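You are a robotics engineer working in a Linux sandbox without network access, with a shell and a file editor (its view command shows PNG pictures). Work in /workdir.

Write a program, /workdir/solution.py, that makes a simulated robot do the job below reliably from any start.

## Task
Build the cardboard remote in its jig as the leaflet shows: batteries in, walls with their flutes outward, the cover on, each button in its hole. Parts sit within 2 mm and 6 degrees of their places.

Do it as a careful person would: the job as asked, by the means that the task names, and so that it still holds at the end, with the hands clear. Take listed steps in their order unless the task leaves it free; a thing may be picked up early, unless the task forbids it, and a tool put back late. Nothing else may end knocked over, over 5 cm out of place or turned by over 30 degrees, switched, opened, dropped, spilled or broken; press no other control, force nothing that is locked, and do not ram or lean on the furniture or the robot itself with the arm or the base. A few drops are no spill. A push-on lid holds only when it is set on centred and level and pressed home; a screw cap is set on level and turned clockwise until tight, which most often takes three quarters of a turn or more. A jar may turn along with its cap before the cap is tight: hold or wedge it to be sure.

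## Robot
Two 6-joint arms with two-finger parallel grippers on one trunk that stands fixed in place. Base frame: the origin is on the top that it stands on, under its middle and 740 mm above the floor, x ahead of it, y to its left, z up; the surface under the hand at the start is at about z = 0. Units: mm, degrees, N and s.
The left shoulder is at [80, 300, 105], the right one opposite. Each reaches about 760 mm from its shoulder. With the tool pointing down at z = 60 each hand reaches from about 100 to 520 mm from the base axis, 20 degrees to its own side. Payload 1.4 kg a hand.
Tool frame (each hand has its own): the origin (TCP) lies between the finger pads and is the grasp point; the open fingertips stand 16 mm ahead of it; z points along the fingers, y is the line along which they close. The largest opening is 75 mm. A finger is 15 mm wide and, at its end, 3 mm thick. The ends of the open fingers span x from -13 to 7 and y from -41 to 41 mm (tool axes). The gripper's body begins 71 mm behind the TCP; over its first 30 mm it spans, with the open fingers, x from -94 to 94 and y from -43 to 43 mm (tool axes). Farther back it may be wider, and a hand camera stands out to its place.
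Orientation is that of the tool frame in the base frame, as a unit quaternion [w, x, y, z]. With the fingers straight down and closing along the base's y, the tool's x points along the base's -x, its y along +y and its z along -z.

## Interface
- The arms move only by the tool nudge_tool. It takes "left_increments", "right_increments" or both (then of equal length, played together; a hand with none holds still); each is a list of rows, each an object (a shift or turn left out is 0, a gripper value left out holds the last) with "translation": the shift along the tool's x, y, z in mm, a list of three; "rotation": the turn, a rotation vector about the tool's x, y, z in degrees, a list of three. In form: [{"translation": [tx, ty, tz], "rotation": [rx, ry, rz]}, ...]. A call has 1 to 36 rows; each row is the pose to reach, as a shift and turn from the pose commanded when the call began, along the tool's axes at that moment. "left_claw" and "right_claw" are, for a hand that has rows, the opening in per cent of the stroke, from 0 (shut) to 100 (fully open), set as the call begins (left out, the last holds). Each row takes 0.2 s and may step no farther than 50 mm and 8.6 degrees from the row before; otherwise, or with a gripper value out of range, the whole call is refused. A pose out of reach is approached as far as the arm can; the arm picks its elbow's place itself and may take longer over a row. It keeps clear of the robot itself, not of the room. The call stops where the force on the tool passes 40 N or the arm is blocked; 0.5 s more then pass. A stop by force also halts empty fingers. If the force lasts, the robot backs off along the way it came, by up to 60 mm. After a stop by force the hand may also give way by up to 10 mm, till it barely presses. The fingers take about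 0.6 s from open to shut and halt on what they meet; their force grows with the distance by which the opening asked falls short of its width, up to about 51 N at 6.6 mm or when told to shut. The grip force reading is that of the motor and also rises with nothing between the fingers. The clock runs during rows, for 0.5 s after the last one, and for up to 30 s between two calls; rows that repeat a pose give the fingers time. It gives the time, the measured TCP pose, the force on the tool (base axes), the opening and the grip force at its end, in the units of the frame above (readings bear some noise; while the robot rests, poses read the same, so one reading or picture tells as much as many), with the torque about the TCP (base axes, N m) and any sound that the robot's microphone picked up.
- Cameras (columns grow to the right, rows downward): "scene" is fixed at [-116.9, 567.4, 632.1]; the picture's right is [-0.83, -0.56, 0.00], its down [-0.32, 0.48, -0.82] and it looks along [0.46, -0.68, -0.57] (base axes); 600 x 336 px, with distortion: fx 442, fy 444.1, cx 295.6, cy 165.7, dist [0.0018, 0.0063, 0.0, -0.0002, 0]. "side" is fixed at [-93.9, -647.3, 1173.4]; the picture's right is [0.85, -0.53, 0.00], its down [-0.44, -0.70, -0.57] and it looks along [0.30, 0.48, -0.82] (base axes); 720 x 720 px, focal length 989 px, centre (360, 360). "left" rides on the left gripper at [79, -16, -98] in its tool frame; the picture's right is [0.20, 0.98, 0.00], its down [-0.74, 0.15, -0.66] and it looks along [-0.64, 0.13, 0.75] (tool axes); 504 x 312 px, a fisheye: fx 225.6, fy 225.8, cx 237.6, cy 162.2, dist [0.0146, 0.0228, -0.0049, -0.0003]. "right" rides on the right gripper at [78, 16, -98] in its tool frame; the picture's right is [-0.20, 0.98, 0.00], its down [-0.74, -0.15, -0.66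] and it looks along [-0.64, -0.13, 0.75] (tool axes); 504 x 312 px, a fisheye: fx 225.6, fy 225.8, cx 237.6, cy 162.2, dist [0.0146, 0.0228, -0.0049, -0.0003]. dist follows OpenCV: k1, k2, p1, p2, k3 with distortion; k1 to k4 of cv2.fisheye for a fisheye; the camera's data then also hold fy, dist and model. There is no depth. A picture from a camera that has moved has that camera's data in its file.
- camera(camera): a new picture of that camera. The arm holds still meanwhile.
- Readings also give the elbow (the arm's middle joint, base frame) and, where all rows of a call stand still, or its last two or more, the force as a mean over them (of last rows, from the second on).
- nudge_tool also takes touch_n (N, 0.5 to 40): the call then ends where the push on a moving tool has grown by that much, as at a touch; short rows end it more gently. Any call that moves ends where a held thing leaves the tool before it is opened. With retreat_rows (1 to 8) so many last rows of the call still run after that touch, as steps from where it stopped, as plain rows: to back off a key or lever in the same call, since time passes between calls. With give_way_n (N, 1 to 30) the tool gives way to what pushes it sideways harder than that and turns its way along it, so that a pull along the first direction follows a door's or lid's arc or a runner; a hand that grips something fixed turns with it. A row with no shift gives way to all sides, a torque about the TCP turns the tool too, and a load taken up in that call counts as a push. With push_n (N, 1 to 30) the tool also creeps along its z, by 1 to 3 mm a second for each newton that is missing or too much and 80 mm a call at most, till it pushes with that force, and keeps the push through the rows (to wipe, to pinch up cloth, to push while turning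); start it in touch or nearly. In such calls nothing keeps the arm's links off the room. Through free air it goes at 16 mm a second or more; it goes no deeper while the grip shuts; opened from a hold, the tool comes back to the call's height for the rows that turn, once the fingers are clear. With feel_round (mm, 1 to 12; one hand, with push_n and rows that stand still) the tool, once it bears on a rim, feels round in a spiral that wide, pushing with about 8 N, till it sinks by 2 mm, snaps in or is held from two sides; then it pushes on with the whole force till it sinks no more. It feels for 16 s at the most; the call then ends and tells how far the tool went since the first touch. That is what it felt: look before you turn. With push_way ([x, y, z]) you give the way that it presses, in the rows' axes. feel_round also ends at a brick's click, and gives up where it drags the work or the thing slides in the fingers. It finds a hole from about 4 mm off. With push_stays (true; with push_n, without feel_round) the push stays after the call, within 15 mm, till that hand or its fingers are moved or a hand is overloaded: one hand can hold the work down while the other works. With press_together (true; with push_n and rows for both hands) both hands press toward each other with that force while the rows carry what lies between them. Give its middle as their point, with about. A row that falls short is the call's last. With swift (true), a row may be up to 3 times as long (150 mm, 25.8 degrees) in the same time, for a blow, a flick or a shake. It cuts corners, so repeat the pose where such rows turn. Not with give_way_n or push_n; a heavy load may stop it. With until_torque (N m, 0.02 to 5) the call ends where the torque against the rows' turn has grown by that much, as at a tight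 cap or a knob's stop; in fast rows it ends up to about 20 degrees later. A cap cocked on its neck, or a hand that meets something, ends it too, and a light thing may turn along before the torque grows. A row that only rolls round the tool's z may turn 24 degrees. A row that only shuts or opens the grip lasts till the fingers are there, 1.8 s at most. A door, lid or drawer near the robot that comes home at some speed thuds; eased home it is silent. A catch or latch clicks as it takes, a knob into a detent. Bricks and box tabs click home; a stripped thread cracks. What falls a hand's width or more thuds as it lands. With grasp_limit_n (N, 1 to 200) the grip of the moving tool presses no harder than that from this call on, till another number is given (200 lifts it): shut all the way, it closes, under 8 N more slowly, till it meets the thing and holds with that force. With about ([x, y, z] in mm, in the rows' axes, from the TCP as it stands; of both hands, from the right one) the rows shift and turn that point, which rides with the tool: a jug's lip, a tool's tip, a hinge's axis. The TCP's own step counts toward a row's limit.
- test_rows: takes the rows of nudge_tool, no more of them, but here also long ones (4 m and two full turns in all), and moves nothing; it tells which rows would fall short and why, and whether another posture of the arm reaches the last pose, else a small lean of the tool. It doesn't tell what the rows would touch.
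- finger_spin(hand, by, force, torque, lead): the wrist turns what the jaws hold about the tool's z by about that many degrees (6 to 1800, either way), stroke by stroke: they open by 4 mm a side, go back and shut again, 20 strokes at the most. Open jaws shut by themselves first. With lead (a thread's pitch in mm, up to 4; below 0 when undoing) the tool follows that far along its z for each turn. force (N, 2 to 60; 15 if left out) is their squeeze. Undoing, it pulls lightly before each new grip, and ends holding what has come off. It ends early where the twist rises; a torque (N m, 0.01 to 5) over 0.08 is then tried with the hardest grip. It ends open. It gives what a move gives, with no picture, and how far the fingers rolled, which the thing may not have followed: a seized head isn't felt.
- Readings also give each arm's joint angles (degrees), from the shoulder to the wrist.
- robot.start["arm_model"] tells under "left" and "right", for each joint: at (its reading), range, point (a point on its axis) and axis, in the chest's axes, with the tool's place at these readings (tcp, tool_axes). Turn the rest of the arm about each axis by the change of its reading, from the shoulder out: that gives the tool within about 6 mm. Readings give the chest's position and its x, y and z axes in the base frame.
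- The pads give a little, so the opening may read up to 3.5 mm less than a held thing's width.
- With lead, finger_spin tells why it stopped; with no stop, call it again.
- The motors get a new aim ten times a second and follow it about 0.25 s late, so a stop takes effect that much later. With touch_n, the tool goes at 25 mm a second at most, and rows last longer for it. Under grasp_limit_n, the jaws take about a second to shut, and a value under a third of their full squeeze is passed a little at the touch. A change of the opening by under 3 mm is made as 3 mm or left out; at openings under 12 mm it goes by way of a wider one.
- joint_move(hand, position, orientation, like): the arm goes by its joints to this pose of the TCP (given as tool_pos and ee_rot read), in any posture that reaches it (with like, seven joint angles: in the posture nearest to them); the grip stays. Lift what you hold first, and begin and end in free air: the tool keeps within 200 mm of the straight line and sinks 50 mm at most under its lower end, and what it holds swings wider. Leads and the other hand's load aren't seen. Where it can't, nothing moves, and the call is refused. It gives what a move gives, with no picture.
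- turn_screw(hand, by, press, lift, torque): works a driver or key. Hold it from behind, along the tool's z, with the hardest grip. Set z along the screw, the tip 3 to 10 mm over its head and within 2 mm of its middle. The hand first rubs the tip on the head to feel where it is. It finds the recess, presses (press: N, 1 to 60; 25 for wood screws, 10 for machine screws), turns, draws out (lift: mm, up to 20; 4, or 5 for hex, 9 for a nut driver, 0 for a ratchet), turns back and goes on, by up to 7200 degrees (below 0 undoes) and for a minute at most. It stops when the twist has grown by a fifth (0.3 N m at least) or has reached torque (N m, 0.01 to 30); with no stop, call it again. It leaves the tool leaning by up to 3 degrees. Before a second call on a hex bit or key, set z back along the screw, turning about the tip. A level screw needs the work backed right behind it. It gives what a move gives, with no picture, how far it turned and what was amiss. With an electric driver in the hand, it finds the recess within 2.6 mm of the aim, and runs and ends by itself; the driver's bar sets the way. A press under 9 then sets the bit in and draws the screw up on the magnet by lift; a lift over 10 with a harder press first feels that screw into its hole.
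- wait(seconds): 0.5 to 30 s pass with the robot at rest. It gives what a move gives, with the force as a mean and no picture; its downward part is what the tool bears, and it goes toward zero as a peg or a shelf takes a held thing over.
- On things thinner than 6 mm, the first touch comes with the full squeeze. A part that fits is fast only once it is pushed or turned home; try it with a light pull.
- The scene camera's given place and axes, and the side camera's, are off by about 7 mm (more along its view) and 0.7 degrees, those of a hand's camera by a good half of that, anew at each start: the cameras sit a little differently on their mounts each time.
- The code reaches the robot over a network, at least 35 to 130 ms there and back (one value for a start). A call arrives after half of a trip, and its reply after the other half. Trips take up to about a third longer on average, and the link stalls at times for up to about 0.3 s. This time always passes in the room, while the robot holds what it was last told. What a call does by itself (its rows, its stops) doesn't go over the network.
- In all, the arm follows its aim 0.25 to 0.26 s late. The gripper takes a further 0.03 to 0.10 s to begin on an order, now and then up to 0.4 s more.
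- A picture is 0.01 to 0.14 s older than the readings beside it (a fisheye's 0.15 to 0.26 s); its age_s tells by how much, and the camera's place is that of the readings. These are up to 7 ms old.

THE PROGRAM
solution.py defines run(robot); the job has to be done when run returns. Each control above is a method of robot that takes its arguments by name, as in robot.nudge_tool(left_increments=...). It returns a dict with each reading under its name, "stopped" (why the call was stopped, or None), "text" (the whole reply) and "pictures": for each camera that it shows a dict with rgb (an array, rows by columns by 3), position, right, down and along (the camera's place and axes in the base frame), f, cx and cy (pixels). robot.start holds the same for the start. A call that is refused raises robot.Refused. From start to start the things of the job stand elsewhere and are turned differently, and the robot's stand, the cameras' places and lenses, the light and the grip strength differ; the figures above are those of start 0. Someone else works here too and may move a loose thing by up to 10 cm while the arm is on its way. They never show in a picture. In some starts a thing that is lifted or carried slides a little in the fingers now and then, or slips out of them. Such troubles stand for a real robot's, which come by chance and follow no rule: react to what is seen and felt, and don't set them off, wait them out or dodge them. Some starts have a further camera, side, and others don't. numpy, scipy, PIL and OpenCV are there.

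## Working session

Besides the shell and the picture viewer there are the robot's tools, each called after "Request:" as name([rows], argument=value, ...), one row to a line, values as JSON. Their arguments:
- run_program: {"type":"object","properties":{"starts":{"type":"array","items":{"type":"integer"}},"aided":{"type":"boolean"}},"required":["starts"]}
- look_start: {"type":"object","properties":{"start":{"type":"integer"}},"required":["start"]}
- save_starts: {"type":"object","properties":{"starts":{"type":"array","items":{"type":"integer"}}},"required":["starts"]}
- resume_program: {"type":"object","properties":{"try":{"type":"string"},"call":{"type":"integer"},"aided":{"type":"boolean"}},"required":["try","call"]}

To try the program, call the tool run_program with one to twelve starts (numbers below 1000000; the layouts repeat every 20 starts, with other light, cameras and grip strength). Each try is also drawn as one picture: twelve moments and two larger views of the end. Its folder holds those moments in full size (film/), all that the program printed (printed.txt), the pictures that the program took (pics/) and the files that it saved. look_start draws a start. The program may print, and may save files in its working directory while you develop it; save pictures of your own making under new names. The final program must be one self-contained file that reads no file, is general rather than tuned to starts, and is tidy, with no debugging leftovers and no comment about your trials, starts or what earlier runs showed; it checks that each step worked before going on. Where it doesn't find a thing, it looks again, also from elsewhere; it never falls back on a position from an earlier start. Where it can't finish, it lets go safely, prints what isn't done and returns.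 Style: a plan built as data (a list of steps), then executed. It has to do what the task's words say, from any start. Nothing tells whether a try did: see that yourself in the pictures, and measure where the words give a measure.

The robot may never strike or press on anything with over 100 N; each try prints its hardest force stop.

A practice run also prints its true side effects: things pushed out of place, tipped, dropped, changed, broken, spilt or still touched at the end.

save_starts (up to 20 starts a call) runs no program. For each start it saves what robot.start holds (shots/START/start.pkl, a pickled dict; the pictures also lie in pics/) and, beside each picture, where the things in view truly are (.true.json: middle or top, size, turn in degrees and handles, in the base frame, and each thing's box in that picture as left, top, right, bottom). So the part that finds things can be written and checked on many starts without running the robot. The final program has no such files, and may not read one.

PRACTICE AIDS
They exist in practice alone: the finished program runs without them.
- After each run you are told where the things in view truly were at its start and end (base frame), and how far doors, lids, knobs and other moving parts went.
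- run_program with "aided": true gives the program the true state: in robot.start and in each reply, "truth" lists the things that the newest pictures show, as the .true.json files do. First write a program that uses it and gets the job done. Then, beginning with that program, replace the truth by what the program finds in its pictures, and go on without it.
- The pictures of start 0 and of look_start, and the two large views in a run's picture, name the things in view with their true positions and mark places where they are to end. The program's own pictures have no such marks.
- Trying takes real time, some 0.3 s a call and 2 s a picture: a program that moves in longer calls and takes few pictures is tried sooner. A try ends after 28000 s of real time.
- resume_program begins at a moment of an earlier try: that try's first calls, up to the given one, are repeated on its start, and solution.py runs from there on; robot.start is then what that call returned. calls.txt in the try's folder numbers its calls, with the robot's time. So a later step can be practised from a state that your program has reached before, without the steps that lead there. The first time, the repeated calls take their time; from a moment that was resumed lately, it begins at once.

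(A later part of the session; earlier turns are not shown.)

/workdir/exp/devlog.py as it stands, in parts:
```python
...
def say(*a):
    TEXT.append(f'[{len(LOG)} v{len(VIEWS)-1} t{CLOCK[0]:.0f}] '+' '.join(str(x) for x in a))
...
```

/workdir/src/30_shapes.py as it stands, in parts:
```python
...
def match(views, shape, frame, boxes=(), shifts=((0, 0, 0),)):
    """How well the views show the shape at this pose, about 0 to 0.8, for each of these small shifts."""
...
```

```bash
cd /workdir && cat src/60_job.py
```

```text
# ---------------------------------------------------------------- the job

class Seat(NamedTuple):
    """Where a part belongs, in the frame of the base or of the cover."""
    name: str
    shape: Shape
    on: Shape
    place: tuple
    yaw: float


# Where the left hand looks from (x, y, z, heading); the right hand mirrors it.
SURVEY = [(-60, 300, 110, 0), (-60, 130, 100, 0), (-20, 120, 100, -90), (110, 200, 100, -90), (90, 280, 100, 0),
          (-30, 350, 100, -80), (-90, 290, 100, -80), (-70, 300, 100, 70)]
OUTSKIRTS = [(-70, 410, 110, 0), (90, 410, 110, 0), (170, 300, 110, 0), (110, 60, 110, 0), (-140, 30, 110, -70),
             (-160, 140, 110, -90)]
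# Sideways offsets at which a part that has caught on a rim is tried again.
PROBES = [(0.0, 0.0)] * 2 + [(0.55 * k ** 0.5 * np.cos(2.4 * k), 0.55 * k ** 0.5 * np.sin(2.4 * k)) for k in range(1, 15)]


class Job:
    """The actions that the plan is made of."""

    def __init__(self, robot, shapes):
        self.arms = [Arm(robot, "right"), Arm(robot, "left")]
        self.bench = Bench([Thing(shape) for shape in sorted([BASE, *shapes], key=lambda shape: -shape.half.max())])
        self.working = None
        self.filled = {}

    # -- looking

    def use(self, arm):
        """Moves the other arm out of the way."""
        if self.working not in (None, arm):
            self.working.travel(self.working.true_base() @ tool_pose((230, self.working.side * 340, 110), 0))
        self.working = arm

    def views_from(self, stations, arm):
        views = []
        for x, y, z, yaw in stations:
            tools = (tool_pose((x, arm.side * y, z), arm.side * yaw, lean) for lean in (0, 10, 20))
            tool = next((tool for tool in tools if arm.angles_for(tool) is not None), None)
            if tool is not None:
                self.use(arm)
                arm.travel(tool, 0)
                views.append(arm.look(wide=True))
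        return views

    def view_from(self, place, offsets):
        """A close view of a place with the camera at one of these offsets from right above it, in a list; or none."""
        choices = []
        for arm, offset, yaw, lean in itertools.product(self.arms, offsets, range(-120, 121, 30), (0, 10, 20, 30)):
            sight = np.array([*offset[:2], 155.0])
            tool = tool_pose(place + sight, yaw, lean) @ pose(-arm.mount[:3, 3])
            ahead, aside = np.degrees(np.arcsin(unit(sight) @ tool[:3, :2]))
            if -8 < ahead < 22 and abs(aside) < 35:
                cost = lean + 0.05 * abs(yaw) + 0.5 * abs(ahead - 10) + 30 * (arm is not self.working)
                choices.append((cost, arm, tool))
        planner = Planner(self.arms, self.bench)
        for _, arm, tool in sorted(choices, key=lambda choice: choice[0]):
            if planner.is_free(None, raised(tool, -8), 0) and planner.strain(arm, raised(tool, -25)) < np.inf:
                self.use(arm)
                arm.travel(tool, 0)
                return [arm.look()]
        return []

    def views_of(self, place):
        """Close views of a place from three sides."""
        return [view for offset in ((-55, 0), (20, -50), (20, 50)) for view in self.view_from(place, [offset])]

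    def find(self, thing, place=None):
        """Finds a thing anew: around a place, then all over the table. What is found is checked from near by."""
        for stations in ([], SURVEY, SURVEY + OUTSKIRTS, SURVEY[::-1] + OUTSKIRTS)[place is None:]:
            views = [view for arm in self.arms for view in self.views_from(stations, arm)] or self.views_of(place)
            others = [other for other in self.bench.things if stations and not other.seated]
            self.bench.search(others or [thing], views)
            if thing.frame is not None and (stations or np.linalg.norm(thing.frame[:3, 3] - place) > 30):
                self.bench.search([thing], self.views_of(thing.frame[:3, 3]))
            say('find', thing.shape.kind, len(stations), brief(thing.frame), TRACE[-3:])  # dev
            if thing.frame is not None:
                return
        raise Trouble("it is nowhere to be seen")

    def follow(self, thing, view):
        """Checks that a thing is still where it was, and corrects its pose. A wall seen edge on tells too little."""
        if thing.shape.kind != "wall":
            spread = np.minimum(self.bench.freedom(thing, thing.frame), (3, 3, 0.05, 0.3, 0.3, 10))
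            frame, score = self.bench.refit(thing, [view], thing.frame, spread)
            say('follow', gap(frame, thing.frame), round(score, 2), view.on_grid)  # dev
            if score < 0.2:
                raise Trouble("it is no longer where it was")
            thing.frame = frame

    def in_hand(self, thing, view, held, slide):
        """The pose of a held thing in the tool's frame as the view shows it, and how well it shows."""
        spread = np.kron(np.eye(2), view.tool[:3, :3]) * (2, 0.1, slide, 0.2, 2 * slide, 0.3)
        frame, score = self.bench.refit(thing, [view], view.tool @ held, spread)
        return inverse(view.tool) @ frame, score

    # -- handling

    def pick(self, transfer):
        """Takes a thing, and returns its pose in the tool's frame."""
        _, thing, arm, width, take, _ = transfer
        grip, planner = inverse(thing.frame) @ take, Planner(self.arms, self.bench)
        opening = next((width + room for room in (20, 14, 10) if planner.is_free(thing, take, width + room + 3)), width + 7)
        self.use(arm)
        arm.arrive(raised(take, 24), opening=opening)
        self.follow(thing, arm.look())
        for _ in range(3):
            arm.creep(thing.frame @ grip, 3, 10)
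            self.follow(thing, arm.look())
            say('at', gap(arm.tool, thing.frame @ grip))  # dev
            if np.linalg.norm(gap(arm.tool, thing.frame @ grip)[:3]) < 1.3:
                break
        arm.set_fingers(0, HANDLING[thing.shape.kind].force)
        view = arm.look(loaded=True)
        say('shut', arm.width, width, gap(arm.tool, thing.frame @ grip))  # dev
        if not width - 3 < arm.width < width + 1.5:
            self.release(arm, opening)
            raise Trouble("the fingers did not get it")
        off = inverse(view.tool) @ thing.frame @ grip
        held = pose(off[:3, 3] * (1, 0, 1), turn_of(off) * (0, 1, 0)) @ inverse(grip)
        seen, score = self.in_hand(thing, view, held, 0.02)
        say('inhand0', gap(seen, held), round(score, 2))  # dev
        arm.play(arm.shaking(arm.line(raised(thing.frame @ grip, 10), 2.5), 0))
        return seen if thing.shape.kind != "wall" and score > 0.3 else held

    def bring(self, transfer, held, height):
        """Carries a thing to so high over its goal, and returns its pose in the tool's frame there."""
        arm, thing, width = transfer.arm, transfer.thing, transfer.arm.width
        arm.arrive(raised(transfer.goal @ inverse(held), height), 20)
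        view = arm.look()
        seen, score = self.in_hand(thing, view, held, 2)
        say('brought', gap(arm.tool, raised(transfer.goal @ inverse(held), height)), 'inhand', gap(seen, held), round(score, 2), arm.width, arm.droop)  # dev
        if arm.width < width - 2:
            raise Trouble("it slipped out of the fingers")
        return held

    def insert(self, arm, put, rims, release):
        """Lowers the held part past each rim; where it catches, lifts it and tries beside. Tells whether it is in."""
        probes, bias = list(PROBES), np.zeros(2)
        for level, slow in [(rim - 3.5, 6) for rim in rims] + [(release or -3.0, 0)]:
            probe = np.zeros(2)
            while True:
                aim = moved(put, (*(probe - bias), 0))
                over = arm.line(raised(aim, min(gap(arm.tool, put)[2] + 2, level + slow)), 1.0)
                arm.play(arm.shaking(over + arm.line(raised(aim, level), 0.5, over[-1]), 4))
                arm.look(loaded=True)
                for depth in (15, 40) if level < 0 else ():
                    if 1.0 < gap(arm.tool, put)[2] < rims[-1] - 1.0:
                        arm.creep(raised(put, -depth), 2, 2)
                        arm.creep(raised(put, level), 4, 2)
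                        arm.look(loaded=True)
                        say('pushed', depth)  # dev
                off = gap(arm.tool, put)
                say('lower', level, probe, bias, off)  # dev
                if off[2] < max(level + (1.8 if slow else 3), 1.4):
                    break
                arm.creep(raised(aim, off[2] + 2.5), 2, 0)
                if not probes:
                    return False
                bias += 0.4 * np.clip(off[:2] - probe, -1.5, 1.5)
                probe = np.array(probes.pop(0))
        arm.creep(raised(put, release), 1.5, 4)
        return True

    def centre(self, arm, thing, goal):
        """Shifts the held cover, which has some play on the walls, to the middle."""
        for _ in range(5):
            frame, score = self.bench.refit(thing, [arm.look(loaded=True)], goal, (2, 2, 0.1, 0.1, 0.1, 1))
            off = gap(goal, frame) * (1, 1, 0, 0, 0, 1)
            say('centre', off, score)  # dev
            if np.linalg.norm(off * (1, 1, 0, 0, 0, 1.2)) < 0.5 or score < SURE:
                return
            arm.creep(moved(arm.tool_at(arm.aim), 0.7 * off[:3], 0.7 * off[3:]), 1, 8)

    def release(self, arm, opening):
        arm.set_fingers(opening)
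        arm.rise(22)

    def move(self, transfer, seat=None):
        """Carries out a transfer: into a seat, or else onto the mat."""
        _, thing, arm, width, take, goal = transfer
        handling = HANDLING[thing.shape.kind]
        rims = (16.0,) * (thing.shape is SHORT_WALL) + handling.rims if seat else (2.0,)
        say('====', seat.name if seat else 'relay', arm.hand, round(transfer.cost), 'from', brief(thing.frame), 'to', brief(goal), 'lean', round(lean_of(take)), 'yaw', round(heading(-take[:3, 0])))  # dev
        held = self.bring(transfer, self.pick(transfer), rims[0] + 6)
        put = goal @ inverse(held)
        if seat and not self.insert(arm, put, rims, handling.release):
            put = thing.frame @ inverse(held)
            arm.arrive(raised(put, 10), 20)
            arm.creep(put, 0.7)
            self.release(arm, width + 7)
            raise Trouble("it does not go in")
        if not seat:
            arm.creep(put, 1)
        elif thing.shape is COVER:
            self.centre(arm, thing, goal)
        self.release(arm, width + (4.5 if seat and thing.shape.kind in HOLES else 9))
        thing.frame = goal

    # -- checking

    def seat_pose(self, seat):
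        return self.bench.first(seat.on).frame @ pose(seat.place, (0, 0, seat.yaw))

    def measure(self, seat, views):
        """The pose of a placed part as these views show it, and its gap from the seat; None if it does not show."""
        thing = self.filled[seat]
        goal = min(self.goals(seat), key=lambda goal: np.linalg.norm(gap(goal, thing.frame)[3:]))
        spread = {"battery": (1, 1, 1, 1, 0.1, 1), "cover": (1, 1, 1, 1, 1, 1),
                  "round": (0.3, 0.3, 2, 1, 1, 0.1)}.get(seat.shape.kind, (0.3, 0.3, 2, 1, 1, 3))
        boxes = self.bench.boxes(goal[:3, 3], 120, thing) + self.bench.stands[:2]
        frame, score = max((fit(views, seat.shape, raised(goal, height), spread, boxes) for height in (0, 4, 8, 13)),
                           key=lambda found: found[1] - 0.005 * found[0][2, 3])
        say('measure', seat.name, gap(frame, goal), round(score, 2))  # dev
        return (frame, gap(frame, goal)) if score > 0.3 else (None, np.full(6, np.inf))

    def wall_lean(self, seat):
        """How far a placed wall's top is out from where it belongs, by its outer edge as seen from over the inside."""
        goal, covered = self.seat_pose(seat), self.bench.first(COVER).seated
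        inward, along = goal[:3, 1] * (4 if covered else 45), goal[:3, 0]
        outward = np.arange(-7, 11, 0.25)
        xs, ys = np.meshgrid(np.linspace(-0.4, 0.4, 21) * seat.shape.half[0], -2 - outward)
        for view in self.view_from(goal[:3, 3], [inward + step * along for step in (0, -30, 30, -70, 70)]):
            pixels = view.project(carry(goal, np.dstack([xs, ys, np.full(xs.shape, 8.0)])))
            card = np.median(sum(paint_at(view, pixels, PAINTS.index(paint)) for paint in ("card", "red")), axis=1)
            fall = card[:-8] - card[8:]
            lean = outward[4:-4][fall.argmax()]
            say('lean', seat.name, lean, round(float(fall.max()), 2), ''.join(str(int(c * 9.9)) for c in card[::2]), view.eye.round())  # dev
            if covered:
                return lean if lean > 4.5 and fall.max() > 0.4 else 0.0
            return lean if fall.max() > 0.25 else np.inf
        return 0.0

    def straighten(self, seat):
        """Takes a leaning wall between the fingers, which stands it up, and presses it down."""
        thing = self.filled[seat]
        thing.frame = self.seat_pose(seat)
        _, _, arm, width, take, _ = Planner(self.arms, self.bench).best([thing], [thing.frame])
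        self.use(arm)
        arm.arrive(raised(take, 16), opening=width + 20)
        arm.look()
        arm.creep(raised(take, 2), 2, 10)
        for opening in (width + 10, width + 4):
            arm.set_fingers(opening)
        arm.set_fingers(0, HANDLING["wall"].force)
        thing.seated = arm.width > width - 2
        arm.creep(raised(take, -4), 1, 0)
        arm.creep(raised(take, 2), 1.5, 10)
        self.release(arm, width + 9)

    def press(self, seat):
        """Presses a part that stands proud down with the fingertips."""
        thing = self.filled[seat]
        top = carry(thing.frame, (0, 0, thing.shape.half[2]))
        planner = Planner(self.arms, self.bench)
        for lean, arm, yaw in itertools.product((0, 15, 30), self.arms, (0, 90, -90)):
            tool = tool_pose(top, yaw, lean) @ pose((-lean / 6, 0, -TIP))
            if planner.strain(arm, tool) < np.inf:
                self.use(arm)
                arm.arrive(raised(tool, 10), opening=0)
                arm.look()
                arm.creep(raised(tool, self.seat_pose(seat)[2, 3] - thing.frame[2, 3] - 10), 1, 2)
                arm.creep(raised(tool, 10), 3, 0)
                return

    def goals(self, seat):
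        period = max(seat.shape.period, 30)
        return [self.seat_pose(seat) @ pose(turn=(0, 0, yaw)) for yaw in range(0, 360, period)]

    # -- the plan's actions

    def survey(self):
        """Finds the jig and all parts."""
        views = []
        for arm in self.arms:
            self.use(arm)
            arm.find_itself()
            views += self.views_from(SURVEY, arm)
        base = self.bench.first(BASE)
        base.frame, score = fit(views, BASE, pose((0, 0, BASE_Z)), (3, 3, 0.01, 0.01, 0.01, 2))
        base.seated = True
        if score < LIKELY:
            raise Trouble("the base is not in the jig")
        self.bench.note_leaflet(views)
        say('leaflet', self.bench.leaflet, brief(base.frame))  # dev
        self.bench.search([thing for thing in self.bench.things if not thing.seated], views)
        self.bench.note_stands()
        for thing in self.bench.things: say('found', thing.shape.kind, PAINTS[thing.shape.colour], brief(thing.frame), round(thing.score, 2))  # dev

    def place(self, seat):
        """Puts a part into its seat, standing it up or bringing it nearer first if need be."""
        things = [thing for thing in self.bench.things if thing.shape is seat.shape and not thing.seated]
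        for _ in range(10):
            known = [thing for thing in things if thing.frame is not None]
            if not known:
                self.find(things[0])
                continue
            planner = Planner(self.arms, self.bench)
            direct = planner.best(known, self.goals(seat), 0, HANDLING[seat.shape.kind].release)
            transfer = direct or planner.relay(known[0])
            if transfer is None:
                say('no transfer', brief(known[0].frame))  # dev
                self.find(known[0], known[0].frame[:3, 3])
                continue
            thing = transfer.thing
            try:
                self.move(transfer, seat if direct else None)
                if direct:
                    self.filled[seat] = thing
                    thing.seated = True
                    return
            except Trouble as trouble:
                print(f"{seat.name}: {trouble}; looking again")
                say('TROUBLE', trouble)  # dev
                self.release(transfer.arm, transfer.width + 7)
            self.find(thing, thing.frame[:3, 3])
        raise Trouble("it could not be put in")

    def check(self, seats):
        """Looks at placed parts, and puts right what does not sit well."""
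        for _ in range(4):
            views = [view for y, offset in ((60, (-40, 30)), (60, (30, -30)), (-50, (-40, -30)), (-50, (30, 30)))
                     if any(seat.shape.kind != "wall" and abs(seat.place[1] - y) < 80 for seat in seats)
                     for view in self.view_from(np.array([0, y, 25.0]), [offset, offset[::-1]])]
            faulty = [seat for seat in seats if not self.mend(seat, views)]
            if not faulty:
                return
        raise Trouble("not sitting well: " + ", ".join(seat.name for seat in faulty))

    def mend(self, seat, views):
        """Tells whether a part sits well; if not, tries to put it right."""
        thing = self.filled[seat]
        if seat.shape.kind == "wall":
            if abs(self.wall_lean(seat)) < 1.7:
                return True
            say('MEND', seat.name)  # dev
            if not self.bench.first(COVER).seated:
                self.straighten(seat)
        else:
            frame, off = self.measure(seat, views)
            if np.linalg.norm(off[:3]) < 1.7 and np.linalg.norm(off[3:]) < 5:
                thing.frame = moved(frame, -off[:3] * (0, 0, 1), -off[3:] * (1, 1, 0))
                return True
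            say('MEND', seat.name)  # dev
            thing.seated = frame is not None and 1 < off[2] < 9 and np.linalg.norm(off[[0, 1, 5]]) < 2 and seat.shape is not COVER
            thing.frame = frame
            if thing.seated:
                self.press(seat)
        if not thing.seated:
            if seat.shape.kind == "wall" or thing.frame is None:
                self.find(thing, self.seat_pose(seat)[:3, 3])
            self.place(seat)
        return False

    def withdraw(self):
        self.use(None)
```

```bash
cd /workdir && python - <<'E'
import re
S=open('runs/012_start107/say.txt').read().split('\n')
for l in S:
    m=re.match(r'\[(\d+) ',l)
    if m and 300<int(m.group(1))<440: print(re.sub(' +',' ',l)[:170])
E
```

```text
[301 v116 t623] brought [ 1.73 -1.19 -1.25 -0.24 -0.08 -0.22] inhand [ 0.29 0.03 1.75 -0.01 -6.68 0.09] 0.61 12.5 [ 0. 0.05 -0. 0.13 0.03 0.11]
[303 v117 t628] lower 10.6 [0. 0.] [0. 0.] [-0.24 -0.54 7.93 -0.07 0.17 0.16]
[305 v118 t631] lower 4.5 [0. 0.] [0. 0.] [ 0.3 -0.68 5.61 0.02 -0.22 0.1 ]
[308 v118 t636] ==== green button left 8 from [ -42. -131. 18.] yaw -7 tilt 0 to [-11.4 -20.8 31. ] yaw 0 tilt 0 lean 0 yaw -7
[311 v119 t649] follow [-0.42 0.07 0. 0.01 -0. -0.13] 0.54 True
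[313 v120 t654] follow [-0.03 -0.07 0. 0. -0. 0.2 ] 0.49 True
[313 v120 t654] at [ 0.25 0.84 -0.74 0.06 0.03 -0.22]
[315 v121 t657] shut 12.5 13.0 [-0.44 1.69 -0.48 0.27 0.19 -0.22]
[315 v121 t657] inhand0 [ 0.34 0.01 -0. -0.01 -0. 0.01] 0.44
[318 v122 t664] brought [-0.11 -0.98 0.37 -0.14 -0.18 0.04] inhand [ 0.65 0.04 -1.9 -0.02 -6.33 0. ] 0.63 12.5 [-0.03 -0.06 0.2 -0.06 0.07 -0.03]
[320 v123 t670] lower 10.6 [0. 0.] [0. 0.] [-0.46 0.41 10.97 -0.08 0.09 0.1 ]
[322 v124 t673] lower 4.5 [0. 0.] [0. 0.] [-0.82 0.39 4.79 -0.09 0.03 -0.12]
[325 v124 t678] ==== orange button left 8 from [ -48.1 -183.9 18. ] yaw 42 tilt 0 to [ 10.6 -20.8 31. ] yaw 90 tilt 0 lean 0 yaw -48
[327 v125 t684] follow [ 0.12 -0.2 0. 0. -0.01 -1.43] 0.66 True
[329 v126 t688] follow [ 0.07 0.16 -0. 0. -0.01 -0.64] 0.58 True
[329 v126 t688] at [ 0.44 0.31 0.33 -0.1 -0.07 0.8 ]
[331 v127 t691] shut 12.5 13.000000000000002 [ 0.4 0.34 0.31 -0.11 -0.08 0.8 ]
[331 v127 t691] inhand0 [-0.09 0.04 0. -0.02 -0. 0.05] 0.45
[334 v128 t700] brought [ 0.18 -2.22 2.6 -0.48 -0.13 -0.02] inhand [ 1.37 0.03 -2.26 -0.03 -7.41 0.03] 0.66 12.5 [-0.03 -0.07 0.16 0.04 0.01 -0.04]
[336 v129 t705] lower 10.6 [0. 0.] [0. 0.] [ 0.23 -0.15 11.08 -0.13 0.09 -0.15]
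[338 v130 t708] lower 4.5 [0. 0.] [0. 0.] [-0.31 -0.06 3.82 -0.03 0.12 -0.16]
[341 v130 t713] ==== near bar button left 9 from [-92.9 75. 18. ] yaw 104 tilt 0 to [-11.5 28.2 31. ] yaw 90 tilt 0 lean 0 yaw -76
[343 v131 t720] follow [-0.09 0.19 0. -0.01 -0.02 0.08] 0.66 True
[345 v132 t724] follow [-0.07 0.14 0. -0.01 -0.02 -0.25] 0.6 True
[345 v132 t724] at [ 0.25 0.26 0.45 -0.04 0.06 0.17]
[347 v133 t728] shut 11.4 12.000000000000004 [ 0.23 0.28 0.56 -0.02 0.08 0.19]
[347 v133 t728] inhand0 [-0.17 0.06 -0. 0.01 -0. 0.09] 0.59
[350 v134 t735] brought [-1.88 0.4 0.13 0.09 0.32 -0.19] inhand [-0.22 0. -0.48 -0.05 -3.16 0.1 ] 0.61 11.4 [-0.08 -0.09 0.19 0.09 -0.03 -0.1 ]
[352 v135 t740] lower 10.6 [0. 0.] [0. 0.] [-0.72 0.13 9.34 0.14 0.03 0.09]
[354 v136 t744] lower 4.5 [0. 0.] [0. 0.] [ 0.81 -0.51 4.35 0.11 -0.1 0.06]
[357 v136 t749] ==== far bar button left 76 from [ 117. -267.1 18. ] yaw 117 tilt 0 to [10.5 28.2 31. ] yaw 90 tilt 0 lean 30 yaw -63
[359 v137 t757] follow [-0.36 0.83 0.01 -0.02 -0.02 -0.56] 0.59 True
[361 v138 t761] follow [-0.47 0.37 0.01 -0.02 -0.02 -0.3 ] 0.55 True
[361 v138 t761] at [-0.66 0.12 -3.84 0.14 0.06 0.2 ]
[363 v139 t765] follow [ 0.06 0. 0.01 -0.02 -0.02 -0.26] 0.53 True
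[363 v139 t765] at [ 0.58 1.49 -1.46 -0.03 0.02 0.21]
[365 v140 t768] follow [-0.2 0.2 0.01 -0.03 -0.02 0.11] 0.53 True
[365 v140 t768] at [ 0.03 1.23 -7.16 0.44 0.44 -0.33]
[367 v141 t771] shut 11.5 12.000000000000004 [ 0.2 1.38 -5.68 0.4 0.34 -0.22]
[367 v141 t771] inhand0 [-0.47 -0.03 -0. -0.02 -0. -0.01] 0.46
[371 v142 t782] brought [ 1.57 0.13 1.49 -0.01 -0.01 0.25] inhand [ 0.05 -0.03 -0.19 -0.02 -1.49 -0.01] 0.51 11.5 [-0.07 0.04 0.05 0.17 -0.03 -0.05]
[373 v143 t787] lower 10.6 [0. 0.] [0. 0.] [ 0.12 1.06 10.95 0.33 -0.13 0.26]
[375 v144 t791] lower 4.5 [0. 0.] [0. 0.] [ 0.79 0.62 10.08 -0.38 -0.6 0.26]
[378 v145 t796] lower 4.5 [0. 0.] [0.32 0.25] [ 1. 0.45 10.04 -0.15 -0.37 0.18]
[381 v146 t802] lower 4.5 [0. 0.] [0.72 0.43] [-0.13 0.05 10.06 0.02 -0.71 0.29]
[384 v147 t807] lower 4.5 [-0.41 0.37] [0.67 0.45] [ 0.77 -0.02 10.02 -0.57 -0.77 0.08]
[387 v148 t813] lower 4.5 [ 0.07 -0.77] [1.14 0.29] [ 0.23 -0.05 10.09 -0. -0.83 0.27]
[390 v149 t818] lower 4.5 [0.58 0.76] [1.2 0.58] [ 0.16 -0.42 10.04 -0.51 -0.63 0. ]
[393 v150 t824] lower 4.5 [-1.08 -0.19] [1.03 0.11] [ 0.19 0.74 10.1 -0.28 -0.92 0.24]
[396 v151 t830] lower 4.5 [ 1.04 -0.66] [1.54 0.48] [ 0.3 -0.52 10.03 -0.25 -0.37 0.05]
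[399 v152 t835] lower 4.5 [-0.35 1.3 ] [1.25 0.54] [ 0.24 0.17 10.07 -0.52 -0.65 -0.02]
[402 v153 t841] lower 4.5 [-0.67 -1.29] [1.48 0.09] [-0.21 0.9 10.06 0.08 -0.52 0.21]
[405 v154 t846] lower 4.5 [1.46 0.53] [1.67 0.69] [ 0.3 0.11 10.26 -0.07 -0.63 0.18]
[408 v155 t852] lower 4.5 [-1.53 0.63] [1.21 0.52] [-0.34 0.84 10. -0.27 -0.89 0.22]
[411 v156 t858] lower 4.5 [ 0.74 -1.58] [1.68 0.6 ] [ 0.58 0.78 10.25 0.12 -0.68 0.24]
[414 v157 t863] lower 4.5 [0.55 1.74] [1.62 1.2 ] [ 0.03 -0.23 10.07 -0.17 -0.38 0.1 ]
[417 v158 t869] lower 4.5 [-1.65 -0.96] [1.41 0.6 ] [-0.3 0.21 10.11 -0.25 -0.96 0.33]
[420 v159 t874] lower 4.5 [ 1.94 -0.42] [1.95 1.07] [ 0.73 -0.65 10.25 -0.3 -0.31 0.24]
[423 v160 t880] lower 4.5 [-1.18 1.68] [1.47 0.98] [-0.32 -0.29 10.04 -0.53 -0.76 0.1 ]
[429 v160 t900] TROUBLE it does not go in
[438 v163 t924] find bar 0 [ 117.3 -267. 18. ] yaw 116 tilt 0 [('bar', [52.0, -158.0, 21.0], 89, 0.09), ('bar', [72.0, -308.0, 18.0], 0, 0.17), ('bar', [117.0, -267.0, 18
[438 v163 t924] ==== far bar button left 76 from [ 117.3 -267. 18. ] yaw 116 tilt 0 to [10.5 28.2 31. ] yaw 90 tilt 0 lean 30 yaw -64
```

```bash
cd /workdir && cat tmp/hist.py; cd tmp && python hist.py 012_start107 wall cover | cut -c1-200 | tail -40
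```

```text
import pickle,sys,numpy as np,glob
run=glob.glob('/workdir/runs/'+sys.argv[1])[0]
L=pickle.load(open(run+'/log.pkl','rb')); J=None; last={}
for i,(n,k,r) in enumerate(L):
    T=r.get('truth') or []
    if J is None:
        c=[t for t in T if 'cover' in t['name']]
        if not c: continue
        J=np.r_[np.array(c[0]['centre'][:2])-(65,-235),0]
    for t in T:
        p=np.array(t['centre'])-J
        if any(w in t['name'] for w in sys.argv[2:]) and abs(p[0])<40 and abs(p[1])<115 and p[2]<(34 if 'cover' in t['name'] else 24):
            key=(t['name'],tuple(np.round(p[:2]/25))); val=(tuple(p),t['tilt'])
            if key not in last or abs(last[key][1]-val[1])>1 or np.abs(np.array(last[key][0])-p).max()>1: print(i+1,t['name'],p,t['yaw'],t['tilt'],t['foot_top_z']); last[key]=val
965 long wall [-28.  -1.  20.] -90.0 27 [9.0, 31.0]
965 short wall [  -1. -104.   20.] 0.0 29 [9.0, 31.0]
967 long wall [-28.  -1.  20.] -90.0 25 [9.0, 32.0]
967 short wall [  -1. -104.   20.] 0.0 27 [9.0, 31.0]
968 long wall [-28.  -1.  20.] -90.0 27 [9.0, 31.0]
970 long wall [-28.  -1.  20.] -90.0 25 [9.0, 32.0]
971 long wall [-28.  -1.  20.] -90.0 27 [9.0, 31.0]
973 long wall [-28.  -1.  20.] -90.0 25 [9.0, 32.0]
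974 long wall [-28.  -1.  20.] -90.0 27 [9.0, 31.0]
977 short wall [  -1. -104.   20.] 0.0 29 [9.0, 31.0]
979 long wall [-28.  -1.  20.] -90.0 25 [9.0, 32.0]
979 short wall [  -1. -104.   20.] 0.0 27 [9.0, 31.0]
980 short wall [  -1. -104.   20.] 0.0 29 [9.0, 31.0]
982 short wall [  -1. -104.   20.] 0.0 27 [9.0, 31.0]
1020 short wall [  -1. -104.   20.] 0.0 29 [9.0, 31.0]
1022 short wall [  -1. -104.   20.] 0.0 27 [9.0, 31.0]
1023 short wall [  -1. -104.   20.] 0.0 30 [9.0, 31.0]
1025 short wall [  -1. -104.   20.] 0.0 27 [9.0, 31.0]
1026 short wall [  -1. -104.   20.] 0.0 30 [9.0, 31.0]
1028 short wall [  -1. -104.   20.] 0.0 28 [9.0, 31.0]
1029 long wall [-28.  -1.  20.] -90.0 27 [9.0, 31.0]
1029 short wall [  -1. -104.   20.] 0.0 30 [9.0, 31.0]
1031 long wall [-28.  -1.  20.] -90.0 25 [9.0, 32.0]
1031 short wall [  -1. -104.   20.] 0.0 28 [9.0, 31.0]
1032 short wall [  -1. -104.   20.] 0.0 31 [9.0, 31.0]
1034 short wall [  -1. -104.   20.] 0.0 28 [9.0, 31.0]
1035 long wall [-28.  -1.  20.] -90.0 27 [9.0, 31.0]
1035 short wall [  -1. -104.   20.] 0.0 30 [9.0, 31.0]
1037 long wall [-28.  -1.  20.] -90.0 25 [9.0, 32.0]
1037 short wall [  -1. -104.   20.] 0.0 28 [9.0, 31.0]
1038 long wall [-28.  -1.  20.] -90.0 27 [9.0, 31.0]
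1038 short wall [  -1. -104.   20.] 0.0 30 [9.0, 31.0]
1040 long wall [-28.  -1.  20.] -90.0 25 [9.0, 32.0]
1040 short wall [  -1. -104.   20.] 0.0 27 [9.0, 31.0]
1047 short wall [  -1. -104.   20.] 0.0 31 [9.0, 31.0]
1049 short wall [  -1. -104.   20.] 0.0 27 [9.0, 31.0]
1050 short wall [  -1. -104.   20.] 0.0 30 [9.0, 31.0]
1052 short wall [  -1. -104.   20.] 0.0 27 [9.0, 31.0]
1053 short wall [  -1. -104.   20.] 0.0 31 [9.0, 31.0]
1058 short wall [  -1. -104.   20.] 0.0 28 [9.0, 31.0]
```

```bash
cd /workdir/tmp && python hist.py 012_start107 wall cover | cut -c1-200 | head -32; python - <<'E'
import re
S=open('/workdir/runs/012_start107/say.txt').read().split('\n')
for l in S:
    m=re.match(r'\[(\d+) ',l)
    if m and 438<int(m.group(1))<800 and ' lower ' not in l and 'follow' not in l and 'inhand' not in l: print(re.sub(' +',' ',l)[:130])
E
```

```text
98 long wall [24.  0. 21.] 90.0 0 [10.0, 33.0]
114 long wall [-24.   0.  22.] -90.0 0 [11.0, 34.0]
116 long wall [-24.   0.  20.] -90.0 0 [9.0, 31.0]
141 short wall [   0. -101.   23.] 0.0 0 [12.0, 34.0]
143 short wall [   1. -100.   20.] 0.0 1 [9.0, 31.0]
157 long wall [25.  0. 20.] 90.0 2 [8.0, 31.0]
159 long wall [25.  0. 20.] 90.0 0 [9.0, 31.0]
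162 short wall [  0. 101.  23.] 180.0 0 [12.0, 34.0]
164 short wall [  0. 100.  20.] -180.0 0 [9.0, 31.0]
191 short wall [  1. 101.  20.] 180.0 3 [8.0, 31.0]
191 keypad cover [ 1.  1. 30.] -90.0 0 [26.0, 35.0]
193 short wall [  1. 101.  20.] -180.0 1 [9.0, 31.0]
195 keypad cover [ 0.  0. 32.] -90.0 0 [27.0, 37.0]
197 keypad cover [ 0.  1. 30.] -90.0 0 [26.0, 35.0]
199 keypad cover [ 0. -1. 32.] -90.0 0 [27.0, 38.0]
201 keypad cover [ 0. -1. 30.] -90.0 0 [26.0, 35.0]
250 short wall [   0. -101.   20.] 0.0 3 [9.0, 31.0]
252 long wall [-25.  -1.  20.] -90.0 4 [9.0, 31.0]
252 short wall [   0. -101.   20.] 0.0 1 [9.0, 31.0]
265 long wall [-24.  -1.  20.] -90.0 1 [9.0, 31.0]
265 short wall [   0. -101.   20.] 0.0 5 [9.0, 31.0]
267 short wall [   0. -101.   19.] 0.0 0 [8.0, 30.0]
287 long wall [-25.  -1.  20.] -90.0 3 [9.0, 31.0]
289 long wall [-24.   0.  20.] -90.0 0 [9.0, 31.0]
306 short wall [   0. -101.   20.] 0.0 2 [9.0, 31.0]
319 short wall [   0. -101.   20.] 0.0 0 [9.0, 31.0]
339 long wall [25.  0. 20.] 90.0 2 [9.0, 31.0]
339 long wall [-25.   0.  20.] -90.0 4 [9.0, 31.0]
340 long wall [-24.   0.  20.] -90.0 0 [9.0, 31.0]
351 long wall [25.  0. 20.] 90.0 0 [9.0, 31.0]
353 short wall [   1. -101.   20.] 0.0 3 [9.0, 31.0]
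355 short wall [   1. -101.   20.] 0.0 0 [9.0, 31.0]
[442 v164 t942] TROUBLE it is no longer where it was
[451 v167 t967] find bar 0 None [('bar', [-44.0, -78.0, 14.0], 90, 0.0), ('bar', [57.0, -307.0, 18.0], 179, 0.15), ('bar', [-145.0
[486 v184 t1032] find bar 8 [ 101.6 -185.4 18. ] yaw 112 tilt 0 [('bar', [-145.0, -143.0, 21.0], 90, 0.02), ('bar', [102.0, -185.0
[486 v184 t1032] ==== far bar button left 42 from [ 101.6 -185.4 18. ] yaw 112 tilt 0 to [10.5 28.2 31. ] yaw -90 tilt 0 lean -10 
[491 v186 t1049] at [ 0.13 0.36 -3.15 0.35 0.07 -0.1 ]
[493 v187 t1052] at [ 0.47 0.45 -2.74 0.28 0.16 -0.17]
[495 v188 t1055] at [ 1.74 0.89 -4.4 0.22 0.11 0.15]
[497 v189 t1058] shut 25.4 26.0 [ 0.81 1.89 -7.04 0.39 0.22 0.13]
[557 v207 t1193] TROUBLE it does not go in
[561 v208 t1203] find bar 0 [ 101.8 -184.7 18. ] yaw 112 tilt 0 [('bar', [102.0, -185.0, 18.0], 0, 0.65), ('bar', [102.0, -185.0, 
[561 v208 t1203] ==== far bar button left 42 from [ 101.8 -184.7 18. ] yaw 112 tilt 0 to [10.5 28.2 31. ] yaw -90 tilt 0 lean -10 
[566 v210 t1220] at [ 0.66 -0.36 -0.33 -0.06 0.01 -0.17]
[568 v211 t1224] shut 25.4 26.0 [ 0.65 -0.26 -0.29 -0.08 -0.03 -0.09]
[628 v229 t1357] TROUBLE it does not go in
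[632 v230 t1367] find bar 0 [ 101.2 -185. 18. ] yaw 112 tilt 0 [('bar', [102.0, -185.0, 18.0], 0, 0.65), ('bar', [102.0, -185.0, 1
[632 v230 t1367] ==== far bar button left 42 from [ 101.2 -185. 18. ] yaw 112 tilt 0 to [10.5 28.2 31. ] yaw -90 tilt 0 lean -10 y
[637 v232 t1384] at [-0.41 -1.23 0.41 0.17 0.1 0.02]
[639 v233 t1388] at [-0.21 -0.78 -2.49 0.19 -0.15 0.19]
[641 v234 t1391] at [-0.32 -1.68 -2.64 0.11 -0.04 -0.52]
[643 v235 t1394] shut 25.4 26.0 [-0.43 -1.41 -1.07 0.13 -0.02 -0.43]
[703 v253 t1529] TROUBLE it does not go in
[707 v254 t1539] find bar 0 [ 100.3 -184. 18. ] yaw 113 tilt 0 [('bar', [102.0, -185.0, 18.0], 0, 0.69), ('bar', [101.0, -185.0, 1
[707 v254 t1539] ==== far bar button left 42 from [ 100.3 -184. 18. ] yaw 113 tilt 0 to [10.5 28.2 31. ] yaw -90 tilt 0 lean -10 y
[712 v256 t1556] at [-0.11 -0.26 0.76 -0.1 0.11 -0.01]
[714 v257 t1559] shut 25.4 26.0 [-0.07 -0.27 0.66 -0.1 0.11 -0.01]
[774 v275 t1694] TROUBLE it does not go in
[778 v276 t1704] find bar 0 [ 99.7 -183.4 18. ] yaw 113 tilt 0 [('bar', [101.0, -185.0, 18.0], 0, 0.69), ('bar', [100.0, -184.0, 1
[778 v276 t1704] ==== far bar button left 42 from [ 99.7 -183.4 18. ] yaw 113 tilt 0 to [10.5 28.2 31. ] yaw -90 tilt 0 lean -10 y
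[783 v278 t1721] at [ 0.48 0.03 0.02 0.05 -0.02 -0.16]
[785 v279 t1724] shut 25.4 26.0 [ 0.37 0.14 -0.13 0.08 -0.01 -0.17]
```

```bash
cd /workdir && grep -n -B6 -A14 "REPLY" runs/012_start109/say.txt | sed 's/  */ /g' | cut -c1-260 | head -60; grep "REPLY" runs/012_start114/say.txt | cut -c1-400
```

```text
111-[230 v90 t466] lower 4.5 [0. 0.] [0. 0.] [ 0.09 0.28 5.34 -0.03 -0.31 0.12]
112-[233 v90 t471] ==== red round button right 6 from [-71. -87. 18.] yaw -0 tilt 0 to [ 11. -80.1 31. ] yaw 0 tilt 0 lean 0 yaw 60
113-[235 v91 t477] follow [ 0.6 -0.07 0. 0. 0. 0. ] -0.0 True
114-[235 v91 t477] TROUBLE it is no longer where it was
115-[249 v97 t507] find round 0 [-135. -143.8 15.1] yaw -51 tilt 87 [('square', [121.0, -225.0, 18.0], 0, 0.66), ('round', [-135.0, -144.0, 15.0], 84, 0.79), ('round', [-135.0, -144.0, 15.0], 87, 0.8)]
116-[249 v97 t507] ==== relay right 106 from [-135. -143.8 15.1] yaw -51 tilt 87 to [-100. -100. 19.3] yaw 30 tilt 12 lean 42 yaw 39
117:[250 v97 t512] REPLY nudge_tool None ["right hand out of reach, approached as far as the arm can: row 16 (row 16: the arm would meet the robot's body; short by 9.0 mm and 7.0 degrees)"]
118-[251 v98 t512] follow [-0.82 -0.72 -0. -0.03 0.05 -0.84] 0.8 True
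119-[253 v99 t516] follow [-0.21 -0.15 -0.01 -0.05 0.05 -1.14] 0.81 True
120-[253 v99 t516] at [ 4.27 6.07 39.84 8.45 -2. -3.99]
121-[255 v100 t520] follow [-0.19 0.07 -0.01 -0.06 0.05 0.6 ] 0.78 True
122-[255 v100 t520] at [ 4.59 6.42 39.53 8.39 -1.79 -5.79]
123-[257 v101 t523] follow [ 0.1 -0.06 -0.01 -0.04 0.04 -0.27] 0.8 True
124-[257 v101 t523] at [ 5.14 6.25 39.62 8.29 -1.98 -5.07]
125-[259 v102 t526] shut 0.0 14.14 [ 5.11 6.41 39.71 8.39 -1.87 -5.18]
126-[261 v102 t530] TROUBLE the fingers did not get it
127-[269 v105 t546] find round 0 [-135.2 -143.7 15.1] yaw -49 tilt 89 [('round', [-135.0, -144.0, 15.0], 84, 0.79), ('round', [-135.0, -144.0, 15.0], 87, 0.8), ('round', [-135.0, -144.0, 15.0], 89, 0.77)]
128-[269 v105 t546] ==== relay right 108 from [-135.2 -143.7 15.1] yaw -49 tilt 89 to [-100. -100. 19.3] yaw 30 tilt 12 lean 44 yaw 41
129:[270 v105 t552] REPLY nudge_tool None ["right hand out of reach, approached as far as the arm can: row 17 (row 17: the arm would meet the robot's body; short by 5.0 mm and 2.0 degrees)"]
130-[271 v106 t552] follow [-2.06 -2.76 -0. -0. 0.01 3.37] 0.47 True
131:[272 v106 t553] REPLY nudge_tool None ["right hand out of reach, approached as far as the arm can: row 2 (row 2: the arm would meet the robot's body; short by 8.0 mm and 3.0 degrees)"]
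132-[273 v107 t553] follow [ 2.4 2.92 0. -0.01 0.01 1.16] 0.5 True
133-[273 v107 t553] at [ 2.88 1.1 96.9 14.75 -5.32 -11.2 ]
134-[275 v108 t556] follow [-2.69 -3.11 -0. -0. 0.01 -3.8 ] 0.42 True
135-[275 v108 t556] at [ 9.4 5.57 98.7 14.42 -5.91 -6.25]
136-[277 v109 t560] follow [2.63 3.09 0. 0. 0.02 0.14] 0.55 True
137-[277 v109 t560] at [ 3.54 0.06 95.54 14.14 -5.48 -10.14]
138-[279 v110 t563] shut 0.0 14.14 [ 3.5 -0.02 96.16 14.32 -5.61 -10.14]
139-[281 v110 t566] TROUBLE the fingers did not get it
140-[289 v113 t584] find round 0 [-135. -143.9 15.1] yaw -51 tilt 89 [('round', [-135.0, -144.0, 15.0], 87, 0.8), ('round', [-135.0, -144.0, 15.0], 89, 0.77), ('round', [-135.0, -144.0, 15.0], 89, 0.75)]
141-[289 v113 t584] ==== relay right 108 from [-135. -143.9 15.1] yaw -51 tilt 89 to [-100. -100. 19.3] yaw 30 tilt 12 lean 44 yaw 39
142-[291 v114 t592] follow [0. 0. 0. 0. 0. 0.] 0.0 True
143-[291 v114 t592] TROUBLE it is no longer where it was
144-[299 v117 t608] find round 0 [-135. -143.9 15.1] yaw -52 tilt 88 [('round', [-135.0, -144.0, 15.0], 89, 0.77), ('round', [-135.0, -144.0, 15.0], 89, 0.75), ('round', [-135.0, -144.0, 15.0], 88, 0.75)]
145-[299 v117 t608] ==== relay right 107 from [-135. -143.9 15.1] yaw -52 tilt 88 to [-100. -100. 19.3] yaw 30 tilt 12 lean 43 yaw 38
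[134 v48 t284] REPLY nudge_tool None ["left hand out of reach, approached as far as the arm can: row 8 (row 8: the arm would meet the robot's body; short by 4.0 mm and 1.0 degrees)"]
[136 v49 t285] REPLY nudge_tool None ["left hand out of reach, approached as far as the arm can: row 2 (row 2: the arm would meet the robot's body; short by 5.0 mm and 1.0 degrees)"]
[138 v50 t286] REPLY nudge_tool None ["left hand out of reach, approached as far as the arm can: row 2 (row 2: the arm would meet the robot's body; short by 5.0 mm and 1.0 degrees)"]
```

```bash
cd /workdir/tmp && python hist.py 012_start107 cover | cut -c1-200 | head -14; python - <<'E'
import re
S=open('/workdir/runs/012_start107/say.txt').read().split('\n')
for l in S:
    m=re.match(r'\[(\d+) ',l)
    if m and 496<int(m.group(1))<580 and 'follow' not in l and 'inhand0' not in l: print(re.sub(' +',' ',l)[:130])
E
grep -l test_rows /workdir/runs/*/calls.txt | head -3; grep -h -A3 test_rows /workdir/runs/*/calls.txt | head -8 | cut -c1-300
```

```text
191 keypad cover [ 1.  1. 30.] -90.0 0 [26.0, 35.0]
195 keypad cover [ 0.  0. 32.] -90.0 0 [27.0, 37.0]
197 keypad cover [ 0.  1. 30.] -90.0 0 [26.0, 35.0]
199 keypad cover [ 0. -1. 32.] -90.0 0 [27.0, 38.0]
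201 keypad cover [ 0. -1. 30.] -90.0 0 [26.0, 35.0]
388 keypad cover [-2. -1. 31.] -89.0 1 [26.0, 36.0]
389 keypad cover [ 0. -3. 30.] -90.0 0 [26.0, 35.0]
391 keypad cover [-1. -1. 30.] -90.0 0 [26.0, 35.0]
418 keypad cover [-3. -2. 31.] -89.0 1 [26.0, 36.0]
419 keypad cover [ 1. -2. 30.] -90.0 0 [26.0, 35.0]
424 keypad cover [-1. -1. 31.] -89.0 1 [26.0, 36.0]
511 keypad cover [-3. -1. 31.] -89.0 1 [26.0, 36.0]
532 keypad cover [-5. -2. 30.] -89.0 0 [25.0, 36.0]
582 keypad cover [-7. -2. 30.] -90.0 0 [25.0, 35.0]
[497 v189 t1058] shut 25.4 26.0 [ 0.81 1.89 -7.04 0.39 0.22 0.13]
[501 v190 t1070] brought [ 0.55 -0.37 0.46 -0.29 -0.2 0.11] inhand [ 1.16 -0.09 -2.21 -0.03 -3.75 -0.12] 0.72 25.4 [-0.08 0. 0.05 
[503 v191 t1075] lower 10.6 [0. 0.] [0. 0.] [ 0.92 0.71 13.87 -0.22 -0.41 0.18]
[506 v192 t1081] lower 10.6 [0. 0.] [0.37 0.28] [ 0.12 -0.28 13.9 -0.28 -0.24 0.01]
[509 v193 t1087] lower 10.6 [0. 0.] [0.41 0.17] [-0.51 0.38 13.84 -0.14 -0.31 0.05]
[512 v194 t1093] lower 10.6 [-0.41 0.37] [0.21 0.32] [-0.04 1.24 13.87 -0.12 -0.57 0.2 ]
[515 v195 t1098] lower 10.6 [ 0.07 -0.77] [0.35 0.67] [ 0.64 -0.53 13.91 -0.11 -0.33 0.1 ]
[518 v196 t1104] lower 10.6 [0.58 0.76] [0.58 0.77] [ 0.59 0.56 13.81 -0.19 -0.22 0.15]
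[521 v197 t1110] lower 10.6 [-1.08 -0.19] [0.59 0.69] [-0.82 -0.21 13.75 -0.02 -0.25 -0.06]
[524 v198 t1117] lower 10.6 [ 1.04 -0.66] [0.7 0.68] [-0.14 -0.7 13.83 -0.04 -0.02 -0.05]
[527 v199 t1123] lower 10.6 [-0.35 1.3 ] [0.22 0.66] [ 0. 1.73 13.85 0.13 -0.29 0.22]
[530 v200 t1129] lower 10.6 [-0.67 -1.29] [0.36 0.84] [-0.58 -2.18 13.85 -0.31 -0.4 -0.01]
[533 v201 t1135] lower 10.6 [1.46 0.53] [0.4 0.48] [ 0.86 0.66 13.76 -0.21 -0.48 0.06]
[536 v202 t1141] lower 10.6 [-1.53 0.63] [0.16 0.53] [-0.82 0.8 13.79 -0.22 -0.5 0.26]
[539 v203 t1148] lower 10.6 [ 0.74 -1.58] [0.44 0.6 ] [ 1.5 -1.44 13.85 -0.08 -0.48 -0.22]
[542 v204 t1154] lower 10.6 [0.55 1.74] [0.75 0.66] [-0.62 1.86 13.81 0.03 0.08 -0.06]
[545 v205 t1161] lower 10.6 [-1.65 -0.96] [0.28 0.7 ] [-1.46 -1.23 13.8 -0.1 -0.31 -0.01]
[548 v206 t1167] lower 10.6 [ 1.94 -0.42] [0.36 0.59] [ 2.87 -1.36 13.78 -0.3 -0.33 0.14]
[551 v207 t1174] lower 10.6 [-1.18 1.68] [0.73 0.22] [-1.7 1.52 13.94 -0.13 -0.47 0.04]
[557 v207 t1193] TROUBLE it does not go in
[561 v208 t1203] find bar 0 [ 101.8 -184.7 18. ] yaw 112 tilt 0 [('bar', [102.0, -185.0, 18.0], 0, 0.65), ('bar', [102.0, -185.0, 
[561 v208 t1203] ==== far bar button left 42 from [ 101.8 -184.7 18. ] yaw 112 tilt 0 to [10.5 28.2 31. ] yaw -90 tilt 0 lean -10 
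[566 v210 t1220] at [ 0.66 -0.36 -0.33 -0.06 0.01 -0.17]
[568 v211 t1224] shut 25.4 26.0 [ 0.65 -0.26 -0.29 -0.08 -0.03 -0.09]
[572 v212 t1235] brought [ 1.48 -0.37 0.86 -0.4 -0.42 0.08] inhand [ 0.94 -0.07 -1.81 -0.01 -3.58 -0.07] 0.72 25.4 [-0.09 -0.06 0.
[574 v213 t1240] lower 10.6 [0. 0.] [0. 0.] [ 0.22 0.45 13.85 -0.08 0.01 0.12]
[577 v214 t1246] lower 10.6 [0. 0.] [0.09 0.18] [-0.05 0.79 13.87 0.09 -0.13 0.06]
/workdir/runs/003_start2/calls.txt
3 1.3 s test_rows
4 1.4 s test_rows
5 2.5 s nudge_tool
6 2.6 s camera
7 4.2 s nudge_tool
```

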